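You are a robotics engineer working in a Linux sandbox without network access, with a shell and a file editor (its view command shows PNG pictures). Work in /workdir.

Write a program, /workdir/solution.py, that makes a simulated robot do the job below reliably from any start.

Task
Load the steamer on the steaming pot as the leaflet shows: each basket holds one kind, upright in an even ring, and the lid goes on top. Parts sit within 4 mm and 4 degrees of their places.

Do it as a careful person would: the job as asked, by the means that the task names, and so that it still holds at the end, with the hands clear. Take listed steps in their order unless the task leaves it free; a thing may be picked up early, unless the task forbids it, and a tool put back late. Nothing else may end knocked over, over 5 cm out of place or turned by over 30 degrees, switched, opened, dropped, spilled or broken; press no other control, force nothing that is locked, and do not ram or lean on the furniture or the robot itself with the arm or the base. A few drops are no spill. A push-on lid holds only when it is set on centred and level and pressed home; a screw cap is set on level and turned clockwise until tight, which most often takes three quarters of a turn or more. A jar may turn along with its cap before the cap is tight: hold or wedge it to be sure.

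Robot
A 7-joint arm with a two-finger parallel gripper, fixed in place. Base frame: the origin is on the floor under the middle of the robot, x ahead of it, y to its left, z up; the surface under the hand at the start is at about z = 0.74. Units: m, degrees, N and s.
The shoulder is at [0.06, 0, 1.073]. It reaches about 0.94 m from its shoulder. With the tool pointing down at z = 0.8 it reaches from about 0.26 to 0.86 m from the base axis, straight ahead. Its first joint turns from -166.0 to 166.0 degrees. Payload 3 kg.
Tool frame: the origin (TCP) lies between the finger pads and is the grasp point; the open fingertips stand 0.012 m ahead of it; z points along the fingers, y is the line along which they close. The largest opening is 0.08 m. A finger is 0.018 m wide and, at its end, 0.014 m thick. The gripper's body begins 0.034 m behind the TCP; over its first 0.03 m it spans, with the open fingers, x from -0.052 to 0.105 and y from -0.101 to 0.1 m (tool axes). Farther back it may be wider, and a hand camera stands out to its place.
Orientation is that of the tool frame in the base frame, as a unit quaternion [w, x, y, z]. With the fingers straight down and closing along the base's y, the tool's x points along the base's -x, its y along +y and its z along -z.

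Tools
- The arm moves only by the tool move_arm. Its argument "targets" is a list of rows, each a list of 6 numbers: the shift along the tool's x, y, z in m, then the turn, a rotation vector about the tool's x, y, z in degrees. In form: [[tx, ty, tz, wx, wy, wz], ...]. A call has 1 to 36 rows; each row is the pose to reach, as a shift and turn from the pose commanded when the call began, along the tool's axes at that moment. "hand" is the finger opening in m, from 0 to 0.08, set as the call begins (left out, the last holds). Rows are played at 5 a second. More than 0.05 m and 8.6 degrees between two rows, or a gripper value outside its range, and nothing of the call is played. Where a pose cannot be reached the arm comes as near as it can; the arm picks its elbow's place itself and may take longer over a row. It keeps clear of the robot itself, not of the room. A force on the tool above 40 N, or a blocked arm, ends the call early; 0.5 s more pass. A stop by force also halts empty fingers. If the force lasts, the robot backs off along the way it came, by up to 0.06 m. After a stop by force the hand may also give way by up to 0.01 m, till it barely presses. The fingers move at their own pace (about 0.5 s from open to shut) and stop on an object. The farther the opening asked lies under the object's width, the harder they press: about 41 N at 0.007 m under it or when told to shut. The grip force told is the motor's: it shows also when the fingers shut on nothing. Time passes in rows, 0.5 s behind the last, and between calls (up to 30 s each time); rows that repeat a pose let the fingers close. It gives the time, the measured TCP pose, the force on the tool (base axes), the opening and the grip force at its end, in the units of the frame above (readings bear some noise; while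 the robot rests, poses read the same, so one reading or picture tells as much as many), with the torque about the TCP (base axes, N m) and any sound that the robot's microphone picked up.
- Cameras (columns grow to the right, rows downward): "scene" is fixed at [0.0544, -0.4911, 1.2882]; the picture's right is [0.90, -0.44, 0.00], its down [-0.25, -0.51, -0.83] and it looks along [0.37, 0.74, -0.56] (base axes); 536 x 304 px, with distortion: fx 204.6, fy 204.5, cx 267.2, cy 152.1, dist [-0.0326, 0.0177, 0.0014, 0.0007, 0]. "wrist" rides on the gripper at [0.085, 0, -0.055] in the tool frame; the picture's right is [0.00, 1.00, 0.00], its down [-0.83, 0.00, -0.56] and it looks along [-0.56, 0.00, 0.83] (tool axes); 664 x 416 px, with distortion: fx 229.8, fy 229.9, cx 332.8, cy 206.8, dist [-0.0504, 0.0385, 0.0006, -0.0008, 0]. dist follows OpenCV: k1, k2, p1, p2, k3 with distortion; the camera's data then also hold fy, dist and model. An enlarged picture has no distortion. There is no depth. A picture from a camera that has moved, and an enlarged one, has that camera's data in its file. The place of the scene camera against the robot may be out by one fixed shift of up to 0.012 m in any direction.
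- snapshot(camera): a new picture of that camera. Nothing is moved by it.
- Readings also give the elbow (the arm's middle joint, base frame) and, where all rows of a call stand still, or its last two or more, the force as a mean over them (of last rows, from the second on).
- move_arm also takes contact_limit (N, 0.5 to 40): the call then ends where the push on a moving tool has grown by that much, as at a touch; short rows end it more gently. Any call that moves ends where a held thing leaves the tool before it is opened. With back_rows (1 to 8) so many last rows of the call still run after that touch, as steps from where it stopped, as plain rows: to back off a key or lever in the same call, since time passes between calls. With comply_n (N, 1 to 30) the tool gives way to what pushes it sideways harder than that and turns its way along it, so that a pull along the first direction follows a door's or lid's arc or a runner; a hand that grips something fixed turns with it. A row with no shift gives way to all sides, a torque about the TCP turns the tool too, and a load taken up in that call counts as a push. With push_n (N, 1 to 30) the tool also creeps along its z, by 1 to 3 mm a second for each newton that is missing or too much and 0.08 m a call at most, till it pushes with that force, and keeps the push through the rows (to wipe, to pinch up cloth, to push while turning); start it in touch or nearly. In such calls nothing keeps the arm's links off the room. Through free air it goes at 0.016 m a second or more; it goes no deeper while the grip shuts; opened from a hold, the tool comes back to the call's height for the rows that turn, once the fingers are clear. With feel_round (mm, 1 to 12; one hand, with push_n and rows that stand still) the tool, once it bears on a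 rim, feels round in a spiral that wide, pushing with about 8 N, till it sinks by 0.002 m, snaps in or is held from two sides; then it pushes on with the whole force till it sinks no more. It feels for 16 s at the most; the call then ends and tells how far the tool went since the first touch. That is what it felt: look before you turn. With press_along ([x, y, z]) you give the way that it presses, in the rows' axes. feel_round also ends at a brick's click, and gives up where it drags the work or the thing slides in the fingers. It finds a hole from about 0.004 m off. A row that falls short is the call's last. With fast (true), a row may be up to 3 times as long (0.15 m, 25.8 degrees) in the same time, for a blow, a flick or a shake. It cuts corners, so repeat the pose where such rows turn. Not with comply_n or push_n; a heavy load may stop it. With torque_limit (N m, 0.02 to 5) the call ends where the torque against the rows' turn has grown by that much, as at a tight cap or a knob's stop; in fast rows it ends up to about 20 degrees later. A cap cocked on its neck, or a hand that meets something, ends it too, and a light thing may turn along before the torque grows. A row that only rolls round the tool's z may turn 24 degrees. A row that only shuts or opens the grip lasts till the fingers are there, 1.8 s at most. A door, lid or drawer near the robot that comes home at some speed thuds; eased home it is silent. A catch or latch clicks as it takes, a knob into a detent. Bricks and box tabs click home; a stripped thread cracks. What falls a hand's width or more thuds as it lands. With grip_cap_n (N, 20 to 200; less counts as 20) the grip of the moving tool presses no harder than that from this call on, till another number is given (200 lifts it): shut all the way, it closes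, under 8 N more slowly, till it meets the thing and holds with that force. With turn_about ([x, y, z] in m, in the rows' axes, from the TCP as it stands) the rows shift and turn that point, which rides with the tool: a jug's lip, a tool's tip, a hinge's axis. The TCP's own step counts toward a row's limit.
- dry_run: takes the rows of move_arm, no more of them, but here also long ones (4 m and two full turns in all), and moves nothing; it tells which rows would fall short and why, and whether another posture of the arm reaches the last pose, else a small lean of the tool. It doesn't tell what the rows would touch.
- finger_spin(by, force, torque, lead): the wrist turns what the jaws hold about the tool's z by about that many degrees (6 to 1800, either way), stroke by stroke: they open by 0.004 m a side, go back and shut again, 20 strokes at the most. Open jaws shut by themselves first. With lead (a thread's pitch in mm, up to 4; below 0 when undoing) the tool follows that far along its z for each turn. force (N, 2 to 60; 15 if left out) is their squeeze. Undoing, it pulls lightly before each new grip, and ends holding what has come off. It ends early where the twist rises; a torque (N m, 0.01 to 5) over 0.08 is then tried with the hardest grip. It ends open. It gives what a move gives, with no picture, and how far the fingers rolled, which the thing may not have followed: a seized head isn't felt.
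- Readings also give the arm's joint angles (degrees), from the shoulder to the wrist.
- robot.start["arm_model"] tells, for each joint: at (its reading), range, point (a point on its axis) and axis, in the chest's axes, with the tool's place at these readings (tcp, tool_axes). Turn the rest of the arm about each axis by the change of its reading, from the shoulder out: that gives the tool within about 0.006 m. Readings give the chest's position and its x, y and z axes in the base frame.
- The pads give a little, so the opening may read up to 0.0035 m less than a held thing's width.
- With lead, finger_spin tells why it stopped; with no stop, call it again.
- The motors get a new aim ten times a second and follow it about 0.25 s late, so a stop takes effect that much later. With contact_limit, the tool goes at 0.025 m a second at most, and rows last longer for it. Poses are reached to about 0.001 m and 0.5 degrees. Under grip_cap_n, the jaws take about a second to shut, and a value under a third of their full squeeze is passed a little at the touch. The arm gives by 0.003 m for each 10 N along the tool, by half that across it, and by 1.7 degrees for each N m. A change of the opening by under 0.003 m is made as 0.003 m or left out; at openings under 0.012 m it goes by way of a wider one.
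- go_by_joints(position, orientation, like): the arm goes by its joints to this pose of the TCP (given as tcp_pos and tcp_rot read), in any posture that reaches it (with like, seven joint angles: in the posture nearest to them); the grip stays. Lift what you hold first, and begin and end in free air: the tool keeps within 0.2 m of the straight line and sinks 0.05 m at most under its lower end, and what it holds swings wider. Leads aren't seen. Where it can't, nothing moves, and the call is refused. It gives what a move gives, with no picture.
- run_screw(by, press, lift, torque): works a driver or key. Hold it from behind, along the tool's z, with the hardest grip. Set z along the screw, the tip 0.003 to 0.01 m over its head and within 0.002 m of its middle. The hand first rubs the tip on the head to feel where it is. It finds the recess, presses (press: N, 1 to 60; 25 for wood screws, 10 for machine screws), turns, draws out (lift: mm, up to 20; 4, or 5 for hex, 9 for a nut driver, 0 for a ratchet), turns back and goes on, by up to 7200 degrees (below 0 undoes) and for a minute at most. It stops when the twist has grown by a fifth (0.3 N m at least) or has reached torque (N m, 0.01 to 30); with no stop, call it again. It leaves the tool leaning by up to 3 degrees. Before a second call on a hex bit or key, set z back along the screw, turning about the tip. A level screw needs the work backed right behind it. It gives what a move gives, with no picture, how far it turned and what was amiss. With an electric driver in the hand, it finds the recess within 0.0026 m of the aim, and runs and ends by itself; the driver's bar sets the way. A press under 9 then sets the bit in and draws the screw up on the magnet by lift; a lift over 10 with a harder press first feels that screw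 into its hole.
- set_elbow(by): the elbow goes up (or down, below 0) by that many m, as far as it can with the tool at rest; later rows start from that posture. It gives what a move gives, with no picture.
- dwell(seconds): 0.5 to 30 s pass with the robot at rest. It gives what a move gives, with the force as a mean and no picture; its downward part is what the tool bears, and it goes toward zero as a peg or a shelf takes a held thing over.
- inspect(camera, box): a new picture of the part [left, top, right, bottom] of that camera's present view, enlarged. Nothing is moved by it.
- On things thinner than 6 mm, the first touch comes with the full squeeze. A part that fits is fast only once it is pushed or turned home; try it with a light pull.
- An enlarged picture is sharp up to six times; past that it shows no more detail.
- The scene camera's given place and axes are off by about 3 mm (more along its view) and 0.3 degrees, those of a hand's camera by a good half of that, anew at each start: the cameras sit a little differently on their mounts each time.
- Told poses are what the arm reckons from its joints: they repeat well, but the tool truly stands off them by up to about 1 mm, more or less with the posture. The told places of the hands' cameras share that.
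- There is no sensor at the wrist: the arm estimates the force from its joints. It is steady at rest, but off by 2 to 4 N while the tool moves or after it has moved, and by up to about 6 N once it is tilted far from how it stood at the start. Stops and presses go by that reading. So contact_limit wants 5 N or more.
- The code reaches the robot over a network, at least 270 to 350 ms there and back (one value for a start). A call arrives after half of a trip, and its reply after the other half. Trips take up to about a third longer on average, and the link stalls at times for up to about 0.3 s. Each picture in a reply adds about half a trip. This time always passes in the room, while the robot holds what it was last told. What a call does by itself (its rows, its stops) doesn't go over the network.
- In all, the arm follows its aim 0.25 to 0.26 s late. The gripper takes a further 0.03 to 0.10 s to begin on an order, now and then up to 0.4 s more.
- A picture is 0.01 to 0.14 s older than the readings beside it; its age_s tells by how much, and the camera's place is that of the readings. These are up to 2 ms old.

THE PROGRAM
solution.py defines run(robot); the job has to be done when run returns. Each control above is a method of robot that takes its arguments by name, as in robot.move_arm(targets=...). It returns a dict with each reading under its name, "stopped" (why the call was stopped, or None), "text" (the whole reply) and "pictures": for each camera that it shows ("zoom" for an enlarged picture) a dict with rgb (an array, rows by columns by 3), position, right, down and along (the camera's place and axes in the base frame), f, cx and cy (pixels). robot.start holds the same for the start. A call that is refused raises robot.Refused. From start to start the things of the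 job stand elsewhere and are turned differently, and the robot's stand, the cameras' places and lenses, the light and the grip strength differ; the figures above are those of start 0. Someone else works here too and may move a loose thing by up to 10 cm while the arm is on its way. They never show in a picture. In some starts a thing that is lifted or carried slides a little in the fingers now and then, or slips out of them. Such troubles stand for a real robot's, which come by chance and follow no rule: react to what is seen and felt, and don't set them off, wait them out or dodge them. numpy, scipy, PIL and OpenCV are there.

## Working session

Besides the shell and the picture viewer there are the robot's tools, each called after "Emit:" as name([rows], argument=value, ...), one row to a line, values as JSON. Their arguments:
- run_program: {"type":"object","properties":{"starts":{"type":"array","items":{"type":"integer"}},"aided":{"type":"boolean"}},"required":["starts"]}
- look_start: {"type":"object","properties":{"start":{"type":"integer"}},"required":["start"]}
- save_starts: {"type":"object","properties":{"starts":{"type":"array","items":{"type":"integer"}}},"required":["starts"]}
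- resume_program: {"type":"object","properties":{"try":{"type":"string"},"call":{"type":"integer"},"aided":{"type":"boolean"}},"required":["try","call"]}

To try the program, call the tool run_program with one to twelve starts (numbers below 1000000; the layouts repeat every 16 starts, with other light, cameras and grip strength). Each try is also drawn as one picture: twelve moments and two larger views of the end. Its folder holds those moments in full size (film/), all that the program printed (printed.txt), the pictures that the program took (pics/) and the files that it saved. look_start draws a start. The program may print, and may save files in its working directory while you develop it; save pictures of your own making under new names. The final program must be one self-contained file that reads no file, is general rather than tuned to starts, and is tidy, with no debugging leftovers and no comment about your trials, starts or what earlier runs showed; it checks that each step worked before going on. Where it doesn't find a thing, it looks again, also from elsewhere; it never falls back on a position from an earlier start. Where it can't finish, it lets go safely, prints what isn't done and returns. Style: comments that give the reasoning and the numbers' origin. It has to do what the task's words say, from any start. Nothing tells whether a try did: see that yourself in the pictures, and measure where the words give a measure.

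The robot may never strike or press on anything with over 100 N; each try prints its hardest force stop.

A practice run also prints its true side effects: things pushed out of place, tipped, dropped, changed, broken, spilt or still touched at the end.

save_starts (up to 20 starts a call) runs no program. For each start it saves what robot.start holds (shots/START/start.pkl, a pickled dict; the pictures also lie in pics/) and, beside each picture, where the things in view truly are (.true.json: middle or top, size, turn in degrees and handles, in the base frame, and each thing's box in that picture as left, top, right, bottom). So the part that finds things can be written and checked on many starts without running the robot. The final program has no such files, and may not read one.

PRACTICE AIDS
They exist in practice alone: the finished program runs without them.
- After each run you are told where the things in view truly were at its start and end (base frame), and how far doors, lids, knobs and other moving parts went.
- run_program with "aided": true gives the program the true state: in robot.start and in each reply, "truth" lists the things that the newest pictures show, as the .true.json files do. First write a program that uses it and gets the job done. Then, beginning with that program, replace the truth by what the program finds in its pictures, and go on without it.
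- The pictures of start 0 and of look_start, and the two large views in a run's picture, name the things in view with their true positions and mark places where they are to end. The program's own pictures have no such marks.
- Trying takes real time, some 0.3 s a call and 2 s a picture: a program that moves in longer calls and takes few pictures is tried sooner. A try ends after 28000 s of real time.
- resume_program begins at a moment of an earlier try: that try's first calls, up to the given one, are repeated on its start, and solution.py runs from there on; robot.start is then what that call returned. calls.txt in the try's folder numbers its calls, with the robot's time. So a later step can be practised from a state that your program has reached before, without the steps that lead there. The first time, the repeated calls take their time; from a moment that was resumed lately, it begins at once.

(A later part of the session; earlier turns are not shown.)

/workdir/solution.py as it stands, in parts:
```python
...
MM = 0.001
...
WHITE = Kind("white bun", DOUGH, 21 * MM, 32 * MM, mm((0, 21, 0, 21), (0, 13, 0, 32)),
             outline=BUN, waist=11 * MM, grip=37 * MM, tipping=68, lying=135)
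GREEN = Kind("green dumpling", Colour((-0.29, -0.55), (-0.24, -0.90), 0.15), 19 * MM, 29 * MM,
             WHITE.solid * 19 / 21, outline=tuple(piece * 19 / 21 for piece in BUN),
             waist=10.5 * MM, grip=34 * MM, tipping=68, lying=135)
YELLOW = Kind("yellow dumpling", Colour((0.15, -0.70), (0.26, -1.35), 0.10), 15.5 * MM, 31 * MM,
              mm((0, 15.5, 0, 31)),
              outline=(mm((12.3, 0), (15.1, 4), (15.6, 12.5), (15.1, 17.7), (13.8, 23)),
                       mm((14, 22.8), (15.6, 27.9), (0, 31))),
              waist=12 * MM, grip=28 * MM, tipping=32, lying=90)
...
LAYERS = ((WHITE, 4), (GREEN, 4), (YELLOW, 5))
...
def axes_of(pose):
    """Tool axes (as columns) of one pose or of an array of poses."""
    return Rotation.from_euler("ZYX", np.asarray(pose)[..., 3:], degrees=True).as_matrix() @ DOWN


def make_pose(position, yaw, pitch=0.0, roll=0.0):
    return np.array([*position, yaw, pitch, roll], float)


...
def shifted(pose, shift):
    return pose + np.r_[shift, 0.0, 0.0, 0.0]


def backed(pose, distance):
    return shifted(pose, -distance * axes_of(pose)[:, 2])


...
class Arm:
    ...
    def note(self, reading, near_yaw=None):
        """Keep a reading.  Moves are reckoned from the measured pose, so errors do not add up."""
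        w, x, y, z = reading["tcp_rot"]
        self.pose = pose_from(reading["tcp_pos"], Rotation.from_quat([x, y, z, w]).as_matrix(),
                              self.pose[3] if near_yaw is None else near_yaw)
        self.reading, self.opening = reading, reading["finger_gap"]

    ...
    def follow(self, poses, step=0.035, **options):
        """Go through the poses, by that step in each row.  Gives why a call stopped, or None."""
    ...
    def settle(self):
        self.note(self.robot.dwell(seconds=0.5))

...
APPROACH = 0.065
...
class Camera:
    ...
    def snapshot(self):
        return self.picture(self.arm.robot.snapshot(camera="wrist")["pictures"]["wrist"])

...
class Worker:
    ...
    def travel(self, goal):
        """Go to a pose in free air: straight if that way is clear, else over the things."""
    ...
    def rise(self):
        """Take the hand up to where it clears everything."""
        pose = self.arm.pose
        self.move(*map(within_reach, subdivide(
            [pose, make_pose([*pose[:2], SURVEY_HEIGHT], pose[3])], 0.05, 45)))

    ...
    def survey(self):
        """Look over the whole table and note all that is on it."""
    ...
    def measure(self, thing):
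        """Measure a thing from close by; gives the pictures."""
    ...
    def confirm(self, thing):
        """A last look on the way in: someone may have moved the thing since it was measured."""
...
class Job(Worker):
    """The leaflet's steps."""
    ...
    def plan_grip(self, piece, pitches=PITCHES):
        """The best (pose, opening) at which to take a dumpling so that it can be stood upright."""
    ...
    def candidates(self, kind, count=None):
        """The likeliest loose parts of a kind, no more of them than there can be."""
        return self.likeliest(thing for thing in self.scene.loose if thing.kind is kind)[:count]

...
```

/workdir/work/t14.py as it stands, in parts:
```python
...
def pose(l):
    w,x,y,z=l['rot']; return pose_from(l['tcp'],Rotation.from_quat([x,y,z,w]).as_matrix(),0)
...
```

```bash
cd /workdir && cat src/p5_job.py | tail -n +421
```

```text
        thing, self.held = out_of_tool(self.held, self.arm.pose), None
        self.arm.hand(opening)
        self.move(backed(self.arm.pose, APPROACH), step=0.015)
        return thing


# ---------------------------------------------------------------------------------------------
# The job
# ---------------------------------------------------------------------------------------------

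# With its fingers at the table, the hand can pitch from -25 (camera down) to 45 degrees, and a
# few millimetres higher up to 55.
PITCHES = np.arange(-25, 56, 5.0)
WALL_GRIP = (75.7 * MM, 41 * MM)    # middle of a basket's wall, 15 mm under its rim
KNOB_GRIP = 49 * MM                 # the fingertips stay 3 mm over the lid's dome
RING_SLACK = 2 * MM                 # half of what is allowed; the basket's own error comes on top


def misplacement(piece, places):
    """How far a dumpling is from each place.  A degree of tilt counts as a mm, and heights are
    measured to 3 mm."""
    off = piece.foot - places
    return (np.linalg.norm(off[:, :2], axis=1) + np.maximum(np.abs(off[:, 2]) - 3 * MM, 0)
            + piece.tilt * MM)


def awkwardness(piece):
    """What speaks against letting a dumpling, given in tool axes, go at each of PITCHES.  Within
    its tipping angle it rights itself; beyond that it is best laid on its side."""
    kind = piece.kind
    upward = axes_of(PITCHES[:, None] * [0, 0, 0, 0, 1, 0])[:, 2]
    tilts = np.degrees(np.arccos(np.clip(upward @ piece.axis, -1, 1)))
    return np.abs(PITCHES) / 40 + np.where(tilts < kind.tipping, 7 * (tilts / kind.tipping) ** 2,
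                                           15 + np.abs(tilts - kind.lying) / 12)


class Job(Worker):
    """The leaflet's steps."""

    # -- dumplings -----------------------------------------------------------------------------

    def plan_grip(self, piece, pitches=PITCHES):
        """The best (pose, opening) at which to take a dumpling so that it can be stood upright."""
        options = []
        for yaw, pitch in itertools.product(yaws_at(piece.foot, bearing(piece.axis), 10), pitches):
            pose = make_pose(piece.grip_point, yaw, pitch)
            side = axes_of(pose)[:, 1]
            # Pads that do not meet it square hold it poorly; that serves only to get it clear.
            skew = abs(side @ piece.axis)
            cost = self.turning(yaw) + 4 * skew + 10 * (skew >= SQUARE) + abs(pitch) / 40
            if piece.tilt < UPRIGHT:
                cost += abs(pitch) / 12 + 1.5 * (abs(pitch) > 10)
            else:
                cost += awkwardness(into_tool(piece, pose)).min()
            # The pads reach 12 mm past the TCP; the waist best lies about halfway there.
            options += [(cost + 0.4 * i + 0.8 * j, backed(pose, back), piece.width(side) + spare)
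                        for i, back in enumerate(mm(5, 7, 9)) for j, spare in enumerate(mm(14, 6))]
        return self.cheapest(options, lambda pose, opening: self.tightness(
            pose, hand_points(opening), piece, least=0.0 if piece in self.scene.loaded else 3 * MM))

    def plan_tight_grip(self, piece):
        """A (pose, opening) that draws out a dumpling which is hemmed in or barely in reach.  The
        hand may lean any way, take it with the corners of the pads (9 mm to the side, 12 mm ahead),
        and open so wide that one finger sweeps it in from beside the middle."""
        def grip(choice):
            pose, hold = make_pose(piece.grip_point, *choice[:3]), choice[3:] * MM
            axes = axes_of(pose)
            opening = round(piece.width(axes[:, 1]) + 2 * abs(hold[1]) + 6 * MM, 3)
            return shifted(pose, -axes @ hold), opening

        def drawback(choice):
            """In mm of room: 6 are enough, and a poorer hold is worth a fraction of one."""
            pose, opening = grip(choice)
            room = min(self.room(way_in(pose), hand_points(opening), piece), 6 * MM,
                       WRIST_REACH[1] + 3 * MM - stretch(pose), 0.083 - opening)
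            if room < 0 or not self.arm_fits(pose):
                room = min(room, 0) - 10 * MM
            return (np.linalg.norm((choice[3:] - [0, 0, 6]) * [0.2, 0.04, 0.2])
                    + 4 * abs(axes_of(pose)[:, 1] @ piece.axis) - room / MM)

        options = []
        yaws = azimuth(piece.foot) + np.linspace(*YAW_RANGE, 5)
        for sector in zip(yaws, yaws[1:]):
            bounds = [sector, (-35, 60), (-20, 20), (-11, 11), (-20, 20), (3, 15)]
            best = differential_evolution(drawback, bounds, maxiter=50, popsize=8, seed=0,
                                          polish=False)
            options.append((best.fun, *grip(best.x)))
        return self.cheapest(options, lambda pose, opening: self.tightness(
            pose, hand_points(opening), piece, least=1.5 * MM))

    def take_dumpling(self, piece):
        pictures = self.measure(piece)
        if piece in self.scene.loose:
            self.scene.note_neighbours(piece, pictures)
        plan = self.plan_grip(piece) or self.plan_tight_grip(piece)
        if not plan:
            raise self.unavailable(piece, "leaves the hand no room")
        self.take(piece, *plan)

    def release_pose(self, spot, yaw, pitch, drop):
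        """The pose that holds the dumpling's middle over a spot, its lowest point that far up."""
        piece = out_of_tool(self.held, make_pose(np.zeros(3), yaw, pitch))
        return make_pose(spot + drop * UP - [*piece.middle[:2], piece.lowest], yaw, pitch)

    def set_aside(self):
        """Put the held dumpling on a free spot, as nearly upright as the hand can turn it."""
        opening = self.arm.opening + 16 * MM
        points, costs, options = hand_points(opening), awkwardness(self.held), []
        best_pitches = np.argsort(costs)[:7]
        for spot, against in self.scene.free_spots(self.arm.pose[:3]):
            for yaw, k in itertools.product(yaws_at(spot, azimuth(spot), 30), best_pitches):
                pose = self.release_pose(spot, yaw, PITCHES[k], 0.0)
                options += [(costs[k] + against + self.turning(yaw) + drop / (4 * MM),
                             shifted(pose, drop * UP), spot) for drop in mm(1.5, 4, 7, 10)]

        def trouble(pose, spot):
            piece, cost = out_of_tool(self.held, pose), self.tightness(pose, points)
            if piece.tilt < piece.kind.tipping or cost == np.inf:
                return cost
            # To stand it up from there, the hand will have to lean right over toward its top.
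            return cost + min([10] + [
                self.tightness(make_pose(spot + 0.02 * UP, yaw, pitch), points)
                for turn, pitch in ((180, -25), (0, 45))
                for yaw in yaws_at(spot, bearing(piece.axis) + turn)])

        plan = self.cheapest(options, trouble)
        if not plan:
            raise Setback(f"there is no free spot for a {self.held.kind.name}")
        self.travel(backed(plan[0], APPROACH))
        piece = self.let_go(plan[0], opening)
        self.scene.loose.append(piece)
        return piece

    def set_in_basket(self, place):
        """Stand the held dumpling on its place, with the fingers along the ring."""
        kind = self.held.kind
        opening = 2 * kind.radius + 4 * MM
        pitch = min(PITCHES, key=lambda pitch: out_of_tool(self.held, make_pose(UP, 0, pitch)).tilt)
        outward = bearing(place - self.scene.stack[-1].foot)
        options = [(self.turning(yaw), self.release_pose(place, yaw, pitch, 1 * MM))
                   for yaw in yaws_at(place, outward, 10)]
        points = hand_points(opening)
        plan = self.cheapest(options, partial(self.tightness, points=points, least=0.0,
                                              plenty=6 * MM))
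        if not plan:
            return False
        self.travel(backed(plan[0], APPROACH))
        self.confirm(self.scene.stack[-1])
        if self.look_at_held().tilt > UPRIGHT:
            return False
        pose = self.release_pose(place, *plan[0][3:5], 1 * MM)
        self.scene.loaded.append(self.let_go(pose, opening))
        return True

    def bring(self, piece, place):
        """Bring a dumpling to its place; one that cannot be gripped from above, upright, is first
        stood on a free spot and gripped anew."""
        for _ in range(5):
            self.take_dumpling(piece)
            firm = np.linalg.norm(self.held.middle) < 8 * MM and abs(self.arm.pose[4]) < 12
            if firm and piece.tilt < UPRIGHT and self.set_in_basket(place):
                return
            piece = self.set_aside()
        raise Setback(f"a {piece.kind.name} will not stand up")

    def candidates(self, kind, count=None):
        """The likeliest loose parts of a kind, no more of them than there can be."""
        return self.likeliest(thing for thing in self.scene.loose if thing.kind is kind)[:count]

    def supply(self, kind):
        """The dumplings of a kind on the table, then any that fell into a spare basket."""
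        yield from self.candidates(kind)
        for basket in self.candidates(BASKET, len(LAYERS) + 1 - len(self.scene.stack)):
            fallen = dumplings_in(basket, kind, self.measure(basket))
            self.scene.loose += fallen
            yield from fallen

    def fetch(self, kind, place):
        """Bring the first dumpling of a kind that the hand can get at to a place."""
        for piece in self.supply(kind):
            with contextlib.suppress(Unavailable):
                return self.bring(piece, place)
        raise Setback(f"no {kind.name} is to be had")

    def clear_round_pot(self):
        """Move away the dumplings that the hand could not get at beside the growing steamer."""
        scene, built = self.scene, self.scene.stack
        pot = built[0]
        for baskets, (kind, count) in list(enumerate(LAYERS, 1))[len(built) - 1:]:
            for piece in self.candidates(kind, count):
                scene.stack = [pot] + [Thing(BASKET, pot.at(POT.height + i * BASKET.height), UP)
                                       for i in range(baskets)]
                hemmed = apart(piece.foot, pot.foot) < 0.15 or (
                    apart(piece.foot, pot.foot) < 0.32 and not self.plan_grip(piece, [0.0]))
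                scene.stack = built
                if hemmed:
                    self.take_dumpling(piece)
                    self.set_aside()

    def look_into_basket(self, kind, count):
        """Measure the top basket's dumplings; gives its places, and how far each is from each."""
        scene, basket = self.scene, self.scene.stack[-1]
        pictures = self.measure(basket)
        places = basket.at(BASKET_FLOOR) + RING_RADIUS * heading(
            basket.turn + (np.arange(count) + 0.5) * 360 / count)
        scene.loaded = dumplings_in(basket, kind, pictures)
        doubtful = [piece for piece in scene.loaded if self.fit_lying(pictures, piece) < 0.5
                    or misplacement(piece, places).min() > RING_SLACK]
        for piece in doubtful:
            if self.fit_lying(self.two_views(piece), piece) <= CREDIBLE:
                scene.remove(piece)
        errors = [misplacement(piece, places) for piece in scene.loaded]
        return places, np.reshape(errors, (-1, count))

    def fill(self, kind, count):
        """Load the top basket, looking after each dumpling whether all stand on their places."""
        scene, corrections = self.scene, 0
        for _ in range(count + 6):
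            places, errors = self.look_into_basket(kind, count)
            pairs = sorted(zip(*linear_sum_assignment(errors)), key=lambda pair: -errors[pair])
            # A ring that keeps needing help is given a little more slack.
            if pairs and errors[pairs[0]] > RING_SLACK * (1 if corrections < 2 else 1.5):
                corrections += 1
                self.bring(scene.loaded[pairs[0][0]], places[pairs[0][1]])
            elif len(pairs) == count:
                return
            else:
                self.fetch(kind, places[min(set(range(count)) - {place for _, place in pairs})])
        raise Setback(f"the ring of {kind.name}s is not even")

    # -- baskets and lid -----------------------------------------------------------------------

    def seat(self, kind):
        """Where the next part belongs: on the pot's axis, as far as the part under it lets it."""
        pot, top = self.scene.stack[0], self.scene.stack[-1]
        foot = top.at(top.kind.height - FOOT_DEPTH)
        foot[:2] += np.clip(pot.foot[:2] - foot[:2], -0.8 * MM, 0.8 * MM)
        return Thing(kind, foot, UP, pot.turn)

    def seating_pose(self, part, pose, seat, turn):
        """The pose of the tool after the motion that turns the part by that much about the
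        vertical, levels it and puts it on its seat."""
        rotation = (Rotation.from_rotvec(turn * UP, degrees=True)
                    * Rotation.from_rotvec(np.cross(part.axis, UP))).as_matrix()
        return pose_from(seat.foot + rotation @ (pose[:3] - part.foot), rotation @ axes_of(pose),
                         pose[3] + turn)

    def move_onto(self, part, seat):
        """Carry a basket by its wall, or the lid by its knob, and set it on its seat."""
        basket = part.kind is BASKET
        opening = 0.03 if basket else 0.05
        points, options = hand_points(opening), []
        lean = Rotation.from_rotvec(np.cross(UP, part.axis)).as_matrix()
        # A basket's slats suit at every half turn; the lid has no turn of its own.
        turn, period = (seat.turn - part.turn, 180) if basket else (0.0, 30)
        for yaw, side in itertools.product(yaws_at(part.foot, 0, 10), (-1, 1) if basket else (0,)):
            axes = lean @ axes_of(make_pose(UP, yaw))
            grip = pose_from(part.at(WALL_GRIP[1] if basket else KNOB_GRIP)
                             + side * WALL_GRIP[0] * axes[:, 1], axes, yaw)
            for end in yaws_at(seat.foot, yaw + turn, period):
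                options.append((self.turning(yaw) + abs(end - yaw) / 200, grip,
                                self.seating_pose(part, grip, seat, end - yaw)))
        plan = self.cheapest(options, lambda *poses: sum(
            self.tightness(pose, points, part, plenty=0.025) for pose in poses))
        if not plan:
            raise Setback(f"the hand has no room at the {part.kind.name}")
        self.take(part, plan[0], opening)
        hover = backed(plan[1], HOVER)
        # With the part held 2 cm aside, the camera sees past it to the rim that it is to sit on.
        self.travel(shifted(hover, -0.02 * axes_of(hover)[:, 0]))
        self.confirm(self.scene.stack[-1])
        self.move(hover)
        part = self.look_at_held()
        turn = wrap(seat.turn - part.turn, 180) if basket else 0.0
        pose = self.seating_pose(part, self.arm.pose, seat, turn)
        self.move(shifted(pose, 0.02 * UP))
        part = self.let_go(pose, opening)
        self.scene.loose.append(part)
        return part

    def add_to_stack(self, kind):
        """Set the next basket or the lid on the steamer, again if need be, till it sits true."""
        scene = self.scene
        seat = self.seat(kind)
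        left = len(LAYERS) + 1 - len(scene.stack) if kind is BASKET else 1
        spare = self.candidates(kind, left)
        # If one is missing from the table, it was left on the steamer when something went wrong.
        if len(spare) < left:
            spare = [self.seek(seat.moved(FOOT_DEPTH / 2 * UP), leeway(70, 70, 6), 5)]
            scene.loose += spare
        else:
            self.clear_round_pot()
        part = min(spare, key=lambda thing: apart(thing.foot, seat.foot))
        for attempt in range(5):
            pictures = self.measure(part)
            if kind is BASKET:
                part.turn = slat_direction(pictures, part)[0]
            # A third of the 4 mm and 4 degrees allowed, since the dumplings' errors come on top.
            slack = 1.3 if attempt < 3 else 2.5
            skew = wrap(part.turn - seat.turn, 180) if kind is BASKET else 0.0
            if (apart(part.foot, seat.foot) < slack * MM and abs(skew) < slack
                    and abs(part.foot[2] - seat.foot[2]) < 2.5 * MM and part.tilt < LEVEL):
                part.turn = seat.turn + skew
                scene.remove(part)
                scene.stack.append(part)
                scene.loaded = []
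                return
            part = self.move_onto(part, seat)
        raise Setback(f"the {kind.name} will not sit true")

    # -- the whole -----------------------------------------------------------------------------

    def free_hand(self):
        """Draw back, and put down whatever the hand still holds."""
        arm = self.arm
        arm.follow([within_reach(backed(arm.pose, HOVER))], step=0.015)
        if self.held and self.held.kind in DUMPLINGS:
            self.set_aside()
        elif self.held:
            self.travel(backed(self.source, APPROACH))
            self.let_go(self.source, arm.opening + 0.025)

    def steps(self):
        for number, (kind, count) in enumerate(LAYERS, 1):
            yield f"basket {number}", partial(self.add_to_stack, BASKET)
            yield f"the ring of {count} {kind.name}s", partial(self.fill, kind, count)
        yield "the lid", partial(self.add_to_stack, LID)


def run(robot):
    job = Job(robot)
    steps = list(job.steps())
    setbacks, surveyed = 0, False
    while steps and setbacks < 16:
        try:
            if not surveyed:
                if setbacks:
                    job.free_hand()
                job.survey()
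                surveyed = True
            steps[0][1]()
            steps.pop(0)
        except (Setback, robot.Refused) as why:
            print(f"At {steps[0][0]}: {why}; looking again.")
            setbacks, surveyed = setbacks + 1, False
    if steps:
        with contextlib.suppress(Setback, robot.Refused):
            job.free_hand()
        print("Not done: " + ", ".join(name for name, _ in steps) + ".")
    else:
        print("The steamer is loaded.")
```

```bash
cd /workdir && cat work/dev.py; cat work/mk.sh; cat work/ed.py; cat work/x1r.py | head -40; head -c 1500 shots/0/pics/000_wrist.true.json 2>/dev/null || ls shots shots/* | head -20
```

```text
# ---- development log ----
import time as _time, pickle as _pickle, traceback as _tb
_log=open('dev.txt','w',buffering=1); _T0=_time.time(); _state={}
np.set_printoptions(precision=1,suppress=True,linewidth=200)
def _say(*a): print('%6.1f'%_state['arm'].reading['time'] if 'arm' in _state else '', 'c%d p%d'%(_state.get('calls',0),_state.get('pics',0)),*a,file=_log)
def _t(t): return '%s %s tilt %.1f turn %.1f'%(t.kind.name[:6],t.foot*1e3,t.tilt,t.turn)
def _p(p): return str(np.r_[p[:3]*1e3,p[3:]])
def _truth(t):
    T=[x for x in _state.get('truth') or [] if x['name'].split()[-1]==t.kind.name.split()[-1] and (t.kind not in DUMPLINGS or t.kind.name.split()[0] in x['name'])]
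    if not T: return ''
    c=t.at(t.kind.height/2); x=min(T,key=lambda x:np.linalg.norm(c-x['centre']))
    return ' | err %s true tilt %s yaw %s'%((c-x['centre'])*1e3,x['tilt'],x['yaw']) if np.linalg.norm(c-x['centre'])<.05 else ''
def _wrap(cls,name,after):
    f=getattr(cls,name) if cls else globals()[name]
    def g(*a,**k):
        r=f(*a,**k); after(r,*a,**k); return r
    if cls: setattr(cls,name,g)
    else: globals()[name]=g
_wrap(Worker,'measure',lambda r,s,t,**k:_say('measure',_t(t),'ag %.2f'%_state['ag'],_truth(t)))
_wrap(Worker,'fit_lying',lambda r,s,p,t:r<.55 and _say(' fit_lying ag %.2f'%r,_t(t)))
_wrap(Scene,'note_neighbours',lambda r,s,p,P:[_say(' NEIGHBOUR',_t(t),_truth(t)) for t in s.loose if t.score==0 and apart(t.foot,p.foot)<.09])
_wrap(Worker,'confirm',lambda r,s,t:_say(' confirm',t.kind.name[:6]+('+held' if s.held else ''),'ag %.2f'%_state['ag']))
_wrap(None,'agreement',lambda r,*a:_state.update(ag=r))
_wrap(Worker,'look_at_held',lambda r,s:_say(' held: mid',s.held.middle*1e3,'axis',s.held.axis*57.3,_t(r),'ag %.2f'%_state['ag'],'F',s.arm.reading['grip_force'],_truth(r)))
_wrap(Worker,'take',lambda r,s,t,g,o:_say(' took',_p(g),'open %.0f gap %.1f F %.1f'%(o*1e3,s.arm.opening*1e3,s.arm.reading['grip_force']),'Fs',_state.pop('Fs',''),'mid',s.held.middle*1e3,'J',s.arm.reading['joint angles']))
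_wrap(Worker,'let_go',lambda r,s,p,o:_say(' let go',_p(p),_t(r),_truth(r)))
_wrap(Worker,'survey',lambda r,s:_say('SURVEY h %.1f mount'%(s.scene.height*1e3),s.camera.mount*1e3,_t(s.scene.stack[0]),_truth(s.scene.stack[0]),'\n   '+' '.join('%s(%.0f,%.0f)%.2f'%(t.kind.name[0],*t.foot[:2]*1e3,t.score) for t in s.scene.loose),(s.scene.clutter.gaps==0).sum()))
def _ring(r,s,kind,n):
    b=s.scene.stack[-1]; n=dict(LAYERS)[kind]; P=b.at(BASKET_FLOOR)+RING_RADIUS*heading(b.turn+(np.arange(n)+.5)*360/n)
    _say('RING',' '.join('%s t%.0f'%((t.foot-min(P,key=lambda p:apart(p,t.foot)))*1e3,t.tilt) for t in s.scene.loaded))
_wrap(Job,'look_into_basket',_ring)
_wrap(Job,'add_to_stack',lambda r,s,k:_say('STACKED',(s.scene.stack[-1].foot-s.scene.stack[0].foot)*1e3,'turn %.1f'%(s.scene.stack[-1].turn-s.scene.stack[0].turn)))
def _tail(t): return repr('|'.join(l for l in t.split('\n')[8:] if not l.startswith(('joints allow','chest','elbow','joint angles')))[:300])
def _fol(r,s,poses,**k):
    if r: _say('STOP',r,'goal',_p(poses[-1]),'at',_p(s.pose),s.reading['joint angles'],s.reading['force'],_tail(s.reading['text']))
_wrap(Arm,'follow',_fol)
def _sb(r,s,*a):
    _say('SETBACK',*a,'ag %.2f'%_state.get('ag',0)); _state['sb']=_state.get('sb',0)+(type(s) is Setback)
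    if _state['sb']>_state.get('maxsb',8): raise RuntimeError('too many setbacks')
_wrap(Setback,'__init__',_sb)
_wrap(Arm,'__init__',lambda r,s,robot:_state.update(arm=s))
class _Robot:
    def __init__(s,r): s.r=r; s.start=r.start; s.Refused=r.Refused
    def __getattr__(s,n):
        def g(**k):
            if _state.get('calls',0)>1500: raise RuntimeError('too many calls')
            r=getattr(s.r,n)(**k); _state['calls']=_state.get('calls',0)+1; _state['pics']=_state.get('pics',0)+(n in('snapshot','inspect'))
            if n=='dwell' or n=='move_arm' and k.get('hand',1)<.0375 and r['grip_force']>.15: _state.setdefault('Fs',[]).append(r['grip_force'])
            if r.get('stopped') and not ('left the tool' in r['stopped'] and 1<r['grip_force']<4): _say('stopped',r['stopped'][:60],'F',r['grip_force'],'gap',r['finger_gap'])
            if r.get('truth'): _state['truth']=r['truth']
            if 'sound' in r['text'].lower() or 'heard' in r['text'].lower(): _say('SOUND',repr(r['text'][-200:]))
            return r
        return g
_run=run
def run(robot):
    try: _run(_Robot(robot))
    except Exception: _say(_tb.format_exc()); print(_tb.format_exc()[-600:])
    print('real %.0f'%(_time.time()-_T0))
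def _true_ring(r,s,kind,n):
    T=_state.get('truth') or []; pot=[x for x in T if 'pot' in x['name']]
    b=s.scene.stack[-1]; p=s.scene.stack[0]; c=np.array(pot[0]['centre']) if pot else p.foot; turn=p.turn+wrap(pot[0]['yaw']-p.turn,180) if pot else p.turn
    P=c+RING_RADIUS*heading(turn+(np.arange(n)+.5)*360/n)
    D=[x for x in T if kind.name.split()[0] in x['name'] and apart(x['centre'],c)<.07]
    _say('TRUERING',kind.name[0],len(D),'pot' if pot else 'own',' '.join('%.1f/t%d'%(1e3*min(apart(q,x['centre']) for q in P),x['tilt']) for x in D))
_wrap(Job,'fill',_true_ring)
cd /workdir; if [ "$1" = final ]; then cat src/p*.py > solution.py; else cat src/p*.py work/dev.py > solution.py; fi; python3 -m py_compile solution.py && wc -l solution.py; rm -rf __pycache__
def sub(path,old,new,count=1):
    path='/workdir/src/'+path if not path.startswith('work') else '/workdir/'+path
    s=open(path).read()
    assert s.count(old)>=1,('missing',old[:70])
    assert count!=1 or s.count(old)==1,('many',old[:70])
    open(path,'w').write(s.replace(old,new))
def between(path,start,end,new):
    path='/workdir/src/'+path
    s=open(path).read(); i=s.index(start); j=s.index(end,i) if end else len(s)
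    open(path,'w').write(s[:i]+new+s[j:])
H,A,S,C,J='p1_head.py','p2_arm.py','p3_see.py','p4_scene.py','p5_job.py'
import sys,re,numpy as np
for name in sys.argv[1:]:
    print('==',name)
    for blk in open(f'/workdir/runs/{name}/log.txt').read().split('#')[1:]:
        L=[l for l in blk.split('\n')[1:] if l and not l.startswith('skip')]; head=blk.split('\n')[0]
        R=[[(float(a),float(b),c) for a,b,c in re.findall(r'(\S+)/([\d.]+)(!?)',l)] for l in L]; aim=float(L[0].split()[2])
        odd=[' '.join(l.split()[3:]) for l,r in zip(L,R) if max(x[1] for x in r)>5.5 or any(x[2] for x in r) or min(x[0] for x in r)<aim-1.6]
        fin=np.array([r[-1][:2] for r in R])
        print(head[:9],'gap %.1f-%.1f F first %.1f last %.1f min %.1f'%(fin[:,0].min(),fin[:,0].max(),fin[:3,1].mean(),fin[-3:,1].mean(),fin[:,1].min()),'odd %d'%len(odd),' | '.join(odd[:3]))
{"time_s": 0.0, "things": [{"name": "steaming pot", "centre": [0.58, 0.03, 0.77], "size": [0.164, 0.212, 0.06], "yaw": -90.0, "tilt": 0, "foot_top_z": [0.74, 0.8], "box": [424, 149, 529, 247]}, {"name": "bamboo basket", "centre": [0.65, 0.23, 0.768], "size": [0.158, 0.158, 0.056], "yaw": -93.0, "tilt": 0, "foot_top_z": [0.74, 0.796], "box": [505, 188, 626, 267]}, {"name": "white bun", "centre": [0.702, -0.085, 0.762], "size": [0.042, 0.042, 0.032], "yaw": -111.0, "tilt": 39, "foot_top_z": [0.733, 0.79], "box": [387, 234, 404, 253]}, {"name": "white bun", "centre": [0.84, -0.243, 0.756], "size": [0.042, 0.042, 0.032], "yaw": -92.0, "tilt": 0, "foot_top_z": [0.74, 0.772], "box": [317, 274, 334, 289]}, {"name": "white bun", "centre": [0.637, -0.334, 0.766], "size": [0.042, 0.042, 0.032], "yaw": -18.0, "tilt": 0, "foot_top_z": [0.75, 0.782], "box": [268, 211, 289, 231]}, {"name": "white bun", "centre": [0.417, 0.045, 0.756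], "size": [0.042, 0.042, 0.032], "yaw": 104.0, "tilt": 0, "foot_top_z": [0.74, 0.772], "box": [492, 87, 527, 118]}, {"name": "bamboo basket", "centre": [0.75, 0.429, 0.768], "size": [0.158, 0.158, 0.056], "yaw": -103.0, "tilt": 0, "foot_top_z": [0.74, 0.796], "box": [571, 229, 721, 305]}, {"name": "round green dumpling", "centre": [0.611, -0.109, 0.764], "size": [0.038, 0.038, 0.029], "yaw": 98.0, "tilt": 0, "foot_top_z": [0.75, 0.779], "box": [382, 201, 402, 219]}, {"name": "round green dumpling", "centre": [0.459, -0.152, 0.764], "size": [0.038, 0.038, 0.029]
```

```bash
cd /workdir && cat > work/x3.py <<'EOF'


def run(robot):
    out=open('log.txt','w',buffering=1)
    job=Job(robot); job.survey(); arm=job.arm; n=0
    def rd(): r=arm.reading; return '%.1f/%.1f%s'%(r['finger_gap']*1e3,r['grip_force'],'!' if r.get('stopped') else '')
    def hand(o): arm.note(robot.move_arm(targets=[[0.0]*6],hand=float(o),grip_cap_n=200))
    def truth(piece):
        T=robot.snapshot(camera='wrist').get('truth') or []
        T=[x for x in T if piece.kind.name.split()[0] in x['name']]
        if not T: return None
        x=min(T,key=lambda x:np.linalg.norm(arm.pose[:3]-x['centre']))
        return ((np.array(x['centre'])-arm.pose[:3])@axes_of(arm.pose)*1e3).round(1),x['tilt']
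    for kind in (YELLOW,GREEN,WHITE):
        for piece in job.candidates(kind,dict(LAYERS)[kind])[:4 if kind is YELLOW else 3]:
            try:
                job.measure(piece)
                plan=piece.tilt<3 and job.plan_grip(piece,[0.0])
                if not plan: continue
                delta=(2.0,3.0,4.0)[n%3]; n+=1
                print('#',kind.name,(piece.foot*1e3).round(),'delta',delta,file=out)
                yaw=plan[0][3]
                for off in (0,0,1,-2,0):
                    hand(0.06); hand(2*kind.radius-delta*MM); a=rd()
                    grip=backed(make_pose(piece.grip_point,yaw),5*MM); grip=shifted(grip,axes_of(grip)[:,1]*off*MM)
                    job.travel(backed(grip,APPROACH)); job.confirm(piece); t0=truth(piece)
                    arm.follow([backed(grip,0.03)],step=0.012); f0=np.array(arm.reading['force'])
                    why=arm.follow([grip],step=0.005,contact_limit=10); b=rd(); f1=np.array(arm.reading['force'])
                    arm.settle(); c=rd(); t1=truth(piece)
                    arm.follow([backed(grip,0.03)],step=0.012); d=rd(); arm.settle(); e=rd(); t2=truth(piece)
                    arm.follow([backed(grip,0.001)],step=0.006); hand(2*kind.radius+8*MM)
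                    arm.follow([backed(grip,APPROACH)],step=0.015)
                    print('off',off,a,'|',b,c,'dFz %.1f'%(f1-f0)[2],why or '','|',d,e,'before y %.1f'%t0[0][1],'down',t1,'up',t2,file=out)
                    job.measure(piece)
                    if piece.tilt>3: print('tilted',piece.tilt,file=out); break
            except Setback as why: print('skip',why,file=out); hand(0.06); job.rise()
EOF
cat src/p*.py work/x3.py > solution.py; python3 -m py_compile solution.py; rm -rf __pycache__
```

```text
(no output)
```

Emit:
run_program(starts=[51,53,47], aided=true)

```text
start 51: the program ran to its end; ended at 957 s after 634 calls; force stops 0; side effects: st open0 broken; st open1 broken; st open3 broken; st open4 broken; picture: runs/029_start51/film.png
truly, at the start (base frame, m): steaming pot middle [0.432, 0.476, 0.77], turned -45.0 degrees; bamboo basket middle [0.33, 0.65, 0.768], turned -43.0 degrees; white bun middle [0.596, 0.404, 0.766], turned -51.0 degrees; white bun middle [0.618, 0.198, 0.766], turned 75.0 degrees; white bun middle [0.707, 0.164, 0.761], turned -65.0 degrees; white bun middle [0.701, 0.08, 0.756], turned -48.0 degrees; bamboo basket middle [0.225, 0.848, 0.768], turned 102.0 degrees; round green dumpling middle [0.843, 0.226, 0.754], turned -165.0 degrees; round green dumpling middle [0.503, 0.346, 0.764], turned -89.0 degrees; round green dumpling middle [0.433, 0.274, 0.764], turned -79.0 degrees; round green dumpling middle [0.765, 0.459, 0.754], turned -162.0 degrees; bamboo basket middle [0.187, 0.518, 0.768], turned 36.0 degrees; open yellow dumpling middle [0.687, 0.324, 0.765], turned -103.0 degrees; open yellow dumpling middle [0.704, 0.261, 0.765], turned 2.0 degrees; open yellow dumpling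 middle [0.632, 0.029, 0.755], turned 153.0 degrees; open yellow dumpling middle [0.471, 0.123, 0.755], turned -61.0 degrees
truly, at the end (base frame, m): steaming pot middle [0.432, 0.476, 0.77], turned -45.0 degrees; bamboo basket middle [0.33, 0.65, 0.768], turned -43.0 degrees; white bun middle [0.596, 0.404, 0.766], turned -51.0 degrees; white bun middle [0.618, 0.196, 0.766], turned 77.0 degrees; white bun middle [0.707, 0.164, 0.761], turned -63.0 degrees; white bun middle [0.704, 0.08, 0.756], turned -43.0 degrees; bamboo basket middle [0.225, 0.848, 0.768], turned 102.0 degrees; round green dumpling middle [0.843, 0.226, 0.754], turned -165.0 degrees; round green dumpling middle [0.507, 0.349, 0.764], turned -78.0 degrees; round green dumpling middle [0.436, 0.271, 0.764], turned -82.0 degrees; round green dumpling middle [0.765, 0.459, 0.754], turned -162.0 degrees; bamboo basket middle [0.187, 0.518, 0.768], turned 36.0 degrees; open yellow dumpling middle [0.688, 0.329, 0.761], turned -103.0 degrees; open yellow dumpling middle [0.704, 0.261, 0.762], turned 1.0 degrees; open yellow dumpling middle [0.632, 0.029, 0.755], turned 153.0 degrees; open yellow dumpling middle [0.473, 0.124, 0.751], turned -53.0 degrees

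start 53: the program ran to its end; ended at 1106 s after 769 calls; force stops 2, the hardest at 47 N; side effects: st open0 broken; st open3 broken; picture: runs/029_start53/film.png
truly, at the start (base frame, m): steaming pot middle [0.351, 0.384, 0.77], turned -48.0 degrees; bamboo basket middle [0.246, 0.588, 0.768], turned -46.0 degrees; white bun middle [0.693, 0.331, 0.756], turned 91.0 degrees; white bun middle [0.656, 0.175, 0.766], turned 163.0 degrees; white bun middle [0.606, 0.226, 0.766], turned 119.0 degrees; white bun middle [0.268, 0.218, 0.756], turned -159.0 degrees; bamboo basket middle [0.133, 0.809, 0.768], turned 26.0 degrees; round green dumpling middle [0.364, 0.206, 0.764], turned -64.0 degrees; round green dumpling middle [0.193, 0.32, 0.754], turned 27.0 degrees; round green dumpling middle [0.472, 0.097, 0.764], turned 18.0 degrees; round green dumpling middle [0.482, 0.264, 0.764], turned -140.0 degrees; bamboo basket middle [0.127, 0.445, 0.768], turned 41.0 degrees; open yellow dumpling middle [0.592, 0.319, 0.765], turned -173.0 degrees; open yellow dumpling middle [0.758, 0.17, 0.755], turned 115.0 degrees; open yellow dumpling middle [0.473, 0.376, 0.755], turned -130.0 degrees; open yellow dumpling middle [0.411, 0.038, 0.755], turned -158.0 degrees
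truly, at the end (base frame, m): steaming pot middle [0.351, 0.384, 0.77], turned -48.0 degrees; bamboo basket middle [0.246, 0.588, 0.768], turned -46.0 degrees; white bun middle [0.697, 0.329, 0.756], turned 94.0 degrees; white bun middle [0.661, 0.177, 0.766], turned 163.0 degrees; white bun middle [0.612, 0.227, 0.766], turned 126.0 degrees; white bun middle [0.268, 0.218, 0.756], turned -159.0 degrees; bamboo basket middle [0.133, 0.809, 0.768], turned 26.0 degrees; round green dumpling middle [0.368, 0.206, 0.764], turned -70.0 degrees; round green dumpling middle [0.193, 0.32, 0.754], turned 27.0 degrees; round green dumpling middle [0.475, 0.097, 0.764], turned 20.0 degrees; round green dumpling middle [0.487, 0.263, 0.764], turned -134.0 degrees; bamboo basket middle [0.127, 0.445, 0.768], turned 41.0 degrees; open yellow dumpling middle [0.606, 0.328, 0.756], turned 172.0 degrees; open yellow dumpling middle [0.758, 0.17, 0.755], turned 115.0 degrees; open yellow dumpling middle [0.473, 0.376, 0.755], turned -130.0 degrees; open yellow dumpling middle [0.414, 0.038, 0.75], turned -157.0 degrees

start 47: the program ran to its end; ended at 904 s after 621 calls; force stops 0; side effects: st open1 broken; st open3 broken; st open4 broken; picture: runs/029_start47/film.png
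truly, at the start (base frame, m): steaming pot middle [0.494, 0.461, 0.77], turned -42.0 degrees; bamboo basket middle [0.404, 0.644, 0.768], turned -41.0 degrees; white bun middle [0.6, 0.251, 0.766], turned -166.0 degrees; white bun middle [0.668, 0.286, 0.766], turned -166.0 degrees; white bun middle [0.687, 0.025, 0.756], turned 12.0 degrees; white bun middle [0.801, 0.132, 0.756], turned -177.0 degrees; bamboo basket middle [0.294, 0.834, 0.768], turned -132.0 degrees; round green dumpling middle [0.806, 0.345, 0.759], turned -111.0 degrees; round green dumpling middle [0.57, 0.314, 0.764], turned -125.0 degrees; round green dumpling middle [0.609, 0.068, 0.754], turned -47.0 degrees; round green dumpling middle [0.454, 0.238, 0.754], turned 123.0 degrees; bamboo basket middle [0.265, 0.513, 0.768], turned 35.0 degrees; open yellow dumpling middle [0.624, 0.458, 0.755], turned 45.0 degrees; open yellow dumpling middle [0.785, 0.263, 0.765], turned -27.0 degrees; open yellow dumpling middle [0.514, 0.166, 0.755], turned 95.0 degrees; open yellow dumpling middle [0.678, 0.161, 0.765], turned 63.0 degrees
truly, at the end (base frame, m): steaming pot middle [0.494, 0.461, 0.77], turned -42.0 degrees; bamboo basket middle [0.404, 0.644, 0.768], turned -41.0 degrees; white bun middle [0.602, 0.25, 0.766], turned -171.0 degrees; white bun middle [0.667, 0.285, 0.766], turned -167.0 degrees; white bun middle [0.687, 0.025, 0.756], turned 12.0 degrees; white bun middle [0.8, 0.132, 0.756], turned -171.0 degrees; bamboo basket middle [0.294, 0.834, 0.768], turned -132.0 degrees; round green dumpling middle [0.806, 0.346, 0.759], turned -112.0 degrees; round green dumpling middle [0.531, 0.267, 0.764], turned -122.0 degrees; round green dumpling middle [0.609, 0.068, 0.754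], turned -47.0 degrees; round green dumpling middle [0.453, 0.239, 0.755], turned 124.0 degrees; bamboo basket middle [0.265, 0.513, 0.768], turned 35.0 degrees; open yellow dumpling middle [0.624, 0.458, 0.755], turned 45.0 degrees; open yellow dumpling middle [0.796, 0.266, 0.764], turned -30.0 degrees; open yellow dumpling middle [0.514, 0.166, 0.755], turned 95.0 degrees; open yellow dumpling middle [0.682, 0.162, 0.762], turned 63.0 degrees
```

```bash
cd /workdir; for s in 51 47; do echo "== $s"; cat runs/029_start$s/log.txt | sed 's/array//g; s/  */ /g' | cut -c1-190; done
```

```text
== 51
# yellow dumpling [687. 323. 750.] delta 2.0
off 0 28.8/0.0 | 28.8/0.1! 28.8/0.4 dFz 0.0 stopped in row 4: the force on the tool changed by as much as was asked; the commanded pose now lies on the row's line, as far along as the tool g
off 0 29.4/0.0 | 29.4/0.0! 29.4/0.1 dFz 1.8 stopped in row 5: the force on the tool changed by as much as was asked; the commanded pose now lies on the row's line, as far along as the tool g
off 1 29.0/0.1 | 29.0/0.3! 29.0/0.1 dFz 3.3 stopped in row 6: the force on the tool changed by as much as was asked; the commanded pose now lies on the row's line, as far along as the tool g
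tilted 86.63903154760081
# yellow dumpling [703. 260. 750.] delta 3.0
off 0 28.1/0.2 | 28.1/0.1! 28.1/0.3 dFz 1.1 stopped in row 5: the force on the tool changed by as much as was asked; the commanded pose now lies on the row's line, as far along as the tool g
off 0 28.3/0.0 | 28.3/0.1! 28.3/0.3 dFz 3.4 stopped in row 6: the force on the tool changed by as much as was asked; the commanded pose now lies on the row's line, as far along as the tool g
tilted 89.97855316741872
# yellow dumpling [701. 439. 740.] delta 4.0
off 0 27.3/0.1 | 27.3/0.1! 27.3/0.4 dFz 1.0 stopped in row 4: the force on the tool changed by as much as was asked; the commanded pose now lies on the row's line, as far along as the tool g
off 0 27.3/0.1 | 27.5/0.2! 27.3/0.1 dFz 1.7 stopped in row 6: the force on the tool changed by as much as was asked; the commanded pose now lies on the row's line, as far along as the tool g
tilted 89.74030209384703
# yellow dumpling [470. 122. 741.] delta 2.0
off 0 29.4/0.0 | 29.4/0.0! 29.4/0.5 dFz 0.3 stopped in row 3: the force on the tool changed by as much as was asked; the commanded pose now lies on the row's line, as far along as the tool g
tilted 89.41619502649493
# green dumpling [433. 273. 750.] delta 3.0
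off 0 34.7/0.1 | 35.3/3.0 34.9/1.0 dFz 4.6 | 34.9/0.7 34.9/1.1 before y 0.3 down (([-0.2, -0.2, 2.6]), 0) up (([-0.3, -0.8, 2.4]), 0)
off 0 34.9/0.0 | 35.1/0.9! 35.1/0.2 dFz -1.4 stopped in row 7: the force on the tool changed by as much as was asked; the commanded pose now lies on the row's line, as far along as the tool 
off 1 35.1/0.1 | 35.5/1.4! 34.9/0.5 dFz 0.1 stopped in row 6: the force on the tool changed by as much as was asked; the commanded pose now lies on the row's line, as far along as the tool g
off -2 34.9/0.1 | 34.9/0.2! 34.9/0.1 dFz 0.1 stopped in row 6: the force on the tool changed by as much as was asked; the commanded pose now lies on the row's line, as far along as the tool 
off 0 35.1/0.0 | 34.9/1.6! 34.9/1.0 dFz -0.3 stopped in row 6: the force on the tool changed by as much as was asked; the commanded pose now lies on the row's line, as far along as the tool 
# green dumpling [504. 346. 750.] delta 4.0
off 0 33.8/0.1 | 33.8/0.1! 33.8/0.1 dFz -0.4 stopped in row 6: the force on the tool changed by as much as was asked; the commanded pose now lies on the row's line, as far along as the tool 
off 0 34.2/0.0 | 33.4/1.4! 33.4/1.6 dFz 0.1 stopped in row 6: the force on the tool changed by as much as was asked; the commanded pose now lies on the row's line, as far along as the tool g
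off 1 33.8/0.0 | 34.2/1.0! 34.2/1.0 dFz -1.1 stopped in row 6: the force on the tool changed by as much as was asked; the commanded pose now lies on the row's line, as far along as the tool 
off -2 34.2/0.2 | 34.2/0.1! 34.2/0.1 dFz 1.3 stopped in row 6: the force on the tool changed by as much as was asked; the commanded pose now lies on the row's line, as far along as the tool 
off 0 34.0/0.1 | 34.0/1.3! 34.0/1.7 dFz -1.1 stopped in row 7: the force on the tool changed by as much as was asked; the commanded pose now lies on the row's line, as far along as the tool 
# white bun [618. 197. 750.] delta 2.0
off 0 40.1/0.0 | 40.3/1.1 40.1/0.7 dFz 3.1 | 40.3/0.9 40.3/0.6 before y -2.2 down (([-0.1, -0.3, -0.4]), 0) up (([-0.1, 0.3, -0.3]), 0)
off 0 40.3/0.2 | 40.3/0.0 40.5/0.6 dFz 0.5 | 40.5/0.7 40.5/0.5 before y -2.0 down (([-0.4, -0.4, -0.2]), 0) up (([-0.5, -0.1, -0.2]), 0)
off 1 40.5/0.1 | 39.5/7.5 39.7/0.9 dFz 0.7 | 39.7/0.1 39.7/0.1 before y -2.0 down (([ 0.4, -0.2, 0.8]), 0) up (([ 0.4, -0.2, 1.1]), 1)
off -2 39.7/0.1 | 39.9/1.5 39.9/0.7 dFz 1.6 | 39.9/1.1 39.9/0.3 before y 0.4 down (([ 0.3, -0.6, -0. ]), 0) up (([ 0.3, -0.6, 0.4]), 1)
off 0 39.9/0.0 | 40.1/1.5 39.9/0.3 dFz 0.5 | 39.9/0.4 39.9/0.4 before y -2.3 down (([ 0.5, -0.6, 0.6]), 0) up (([ 0.1, -0.5, 0.9]), 0)
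# white bun [701. 79. 740.] delta 3.0
off 0 39.1/0.0 | 38.9/0.1 39.1/1.5 dFz 0.2 | 39.1/1.2 39.1/0.7 before y -0.2 down (([-1. , -0.5, 0.6]), 0) up (([-1.7, -0.2, 0.2]), 0)
off 0 39.1/0.1 | 48.7/0.1! 38.9/1.4 dFz 1.3 stopped in row 6: the force on the tool changed by as much as was asked; the commanded pose now lies on the row's line, as far along as the tool g
off 1 38.9/0.0 | 38.9/1.3! 38.9/1.0 dFz 0.6 stopped in row 6: the force on the tool changed by as much as was asked; the commanded pose now lies on the row's line, as far along as the tool g
off -2 38.9/0.0 | 38.9/0.0! 38.9/0.0 dFz 0.6 stopped in row 6: the force on the tool changed by as much as was asked; the commanded pose now lies on the row's line, as far along as the tool 
off 0 39.3/0.1 | 39.3/0.1! 39.1/0.1 dFz -0.2 stopped in row 6: the force on the tool changed by as much as was asked; the commanded pose now lies on the row's line, as far along as the tool 
== 47
# yellow dumpling [784. 263. 750.] delta 2.0
off 0 28.4/0.0 | 28.4/0.3! 28.4/0.0 dFz 2.3 stopped in row 4: the force on the tool changed by as much as was asked; the commanded pose now lies on the row's line, as far along as the tool g
off 0 29.2/0.2 | 29.2/0.1! 29.2/0.0 dFz 1.2 stopped in row 5: the force on the tool changed by as much as was asked; the commanded pose now lies on the row's line, as far along as the tool g
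off 1 28.6/0.1 | 28.6/0.0! 28.6/0.0 dFz 1.8 stopped in row 4: the force on the tool changed by as much as was asked; the commanded pose now lies on the row's line, as far along as the tool g
off -2 29.2/0.0 | 29.2/0.2! 29.2/0.0 dFz 0.6 stopped in row 6: the force on the tool changed by as much as was asked; the commanded pose now lies on the row's line, as far along as the tool 
off 0 28.4/0.1 | 28.6/0.5! 28.4/0.0 dFz 1.5 stopped in row 5: the force on the tool changed by as much as was asked; the commanded pose now lies on the row's line, as far along as the tool g
# yellow dumpling [678. 161. 750.] delta 3.0
off 0 28.0/0.1 | 28.4/0.1! 28.4/0.1 dFz 3.3 stopped in row 5: the force on the tool changed by as much as was asked; the commanded pose now lies on the row's line, as far along as the tool g
off 0 28.4/0.0 | 28.4/0.1! 28.4/0.0 dFz 1.2 stopped in row 6: the force on the tool changed by as much as was asked; the commanded pose now lies on the row's line, as far along as the tool g
tilted 90.108840638184
# yellow dumpling [654. 210. 749.] delta 4.0
off 0 26.8/0.0 | 26.8/0.1! 26.8/0.7 dFz 2.3 stopped in row 5: the force on the tool changed by as much as was asked; the commanded pose now lies on the row's line, as far along as the tool g
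tilted 89.99031217864638
skip the green dumpling is not where it was
# green dumpling [454. 238. 739.] delta 2.0
off 0 36.0/0.2 | 36.2/0.0 36.4/0.5 dFz 0.2 | 36.2/0.0 36.2/0.1 before y -0.3 down (([ 0. , 0.1, -0.7]), 0) up (([-0.3, 0.3, 30.5]), 0)
off 0 36.0/0.0 | 36.4/0.9 36.2/0.5 dFz 0.9 | 36.2/0.4 36.2/0.9 before y -0.1 down (([ 0.3, 0.2, -0. ]), 0) up (([-0.2, -0.5, 0.6]), 0)
off 1 36.2/0.1 | 33.8/3.0 37.0/0.1 dFz 1.8 | 37.0/0.1 37.0/0.1 before y -0.9 down (([-1.1, -0.2, -0.2]), 0) up (([-0.6, -1.3, 29.4]), 0)
off -2 36.0/0.1 | 36.0/0.1 36.4/1.1 dFz 0.4 | 36.4/0.4 36.4/0.6 before y 1.6 down (([-0.4, -0.2, 0.1]), 0) up (([0.2, 0.3, 0.6]), 0)
off 0 36.4/0.1 | 36.6/0.5 36.0/0.8 dFz 2.0 | 36.0/0.1 36.0/0.9 before y -0.5 down (([-0.3, -0.1, -0.5]), 0) up (([ 0.4, -0.3, -0.7]), 1)
# white bun [600. 251. 749.] delta 3.0
off 0 39.0/0.1 | 40.4/1.7! 38.8/1.0 dFz 0.3 stopped in row 6: the force on the tool changed by as much as was asked; the commanded pose now lies on the row's line, as far along as the tool g
off 0 38.8/0.1 | 39.6/2.1 39.2/0.8 dFz 3.5 | 39.2/0.6 39.2/1.0 before y -0.8 down (([ 0.7, 0.1, -0.6]), 0) up (([ 0.1, -0.3, -0.3]), 0)
off 1 39.2/0.1 | 38.4/0.1 38.8/0.9 dFz -1.2 | 38.8/1.1 38.8/0.7 before y -2.0 down (([ 0.3, 0.2, -0.4]), 0) up (([ 0.3, -0. , -1. ]), 0)
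off -2 38.8/0.1 | 35.2/2.1 39.0/0.8 dFz -0.2 | 39.0/0.7 38.8/0.8 before y 1.4 down (([ 0.5, -0.2, -0.3]), 0) up (([ 0.6, -0.1, -0.6]), 0)
off 0 39.0/0.0 | 38.8/0.0! 39.2/0.7 dFz 1.2 stopped in row 7: the force on the tool changed by as much as was asked; the commanded pose now lies on the row's line, as far along as the tool g
# white bun [800. 132. 739.] delta 4.0
off 0 38.2/0.0 | 38.4/1.7! 38.2/1.6 dFz 0.6 stopped in row 7: the force on the tool changed by as much as was asked; the commanded pose now lies on the row's line, as far along as the tool g
off 0 38.4/0.0 | 39.8/0.1! 36.8/2.1 dFz -0.9 stopped in row 6: the force on the tool changed by as much as was asked; the commanded pose now lies on the row's line, as far along as the tool 
off 1 37.8/0.0 | 39.2/3.1 38.2/1.0 dFz 3.8 | 38.2/1.6 38.2/1.0 before y -1.7 down (([-1.1, -0.1, -0.4]), 0) up (([-1.1, -0.9, -0.2]), 0)
off -2 38.2/0.1 | 38.8/1.2! 37.6/0.6 dFz 0.3 stopped in row 7: the force on the tool changed by as much as was asked; the commanded pose now lies on the row's line, as far along as the tool 
off 0 38.2/0.1 | 38.2/0.8! 38.4/0.4 dFz 0.8 stopped in row 7: the force on the tool changed by as much as was asked; the commanded pose now lies on the row's line, as far along as the tool g
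# white bun [668. 287. 750.] delta 2.0
off 0 40.4/0.1 | 37.6/2.1 41.0/0.1 dFz -1.2 | 41.0/0.0 41.0/0.0 before y -1.4 down (([ 0.1, -0.3, -1.7]), 0) up (([ 0.8, -0.5, 29.9]), 0)
off 0 40.0/0.0 | 40.2/0.0 40.4/0.1 dFz 0.5 | 39.8/0.1 39.8/0.1 before y -1.3 down (([ 0.1, 0.4, -1.6]), 0) up (([ 0.2, 0.4, 28.7]), 0)
off 1 40.0/0.0 | 40.0/0.1 40.4/0.8 dFz -1.0 | 40.4/0.8 40.4/0.8 before y -0.7 down (([-0.6, -0.4, -1.2]), 0) up (([ 0.3, 0.1, -1.3]), 0)
off -2 40.4/0.1 | 38.4/2.1 41.2/0.2 dFz 1.3 | 41.2/0.1 41.2/0.0 before y 1.8 down (([-0.5, -0.7, -0.6]), 0) up (([-0.8, -0.3, 28.5]), 0)
off 0 40.2/0.0 | 39.6/0.1 40.0/0.7 dFz -0.8 | 40.0/0.5 40.0/0.5 before y -0.4 down (([ 0.6, -0.5, -1. ]), 0) up (([ 0.1, -0.2, -1.6]), 0)
```

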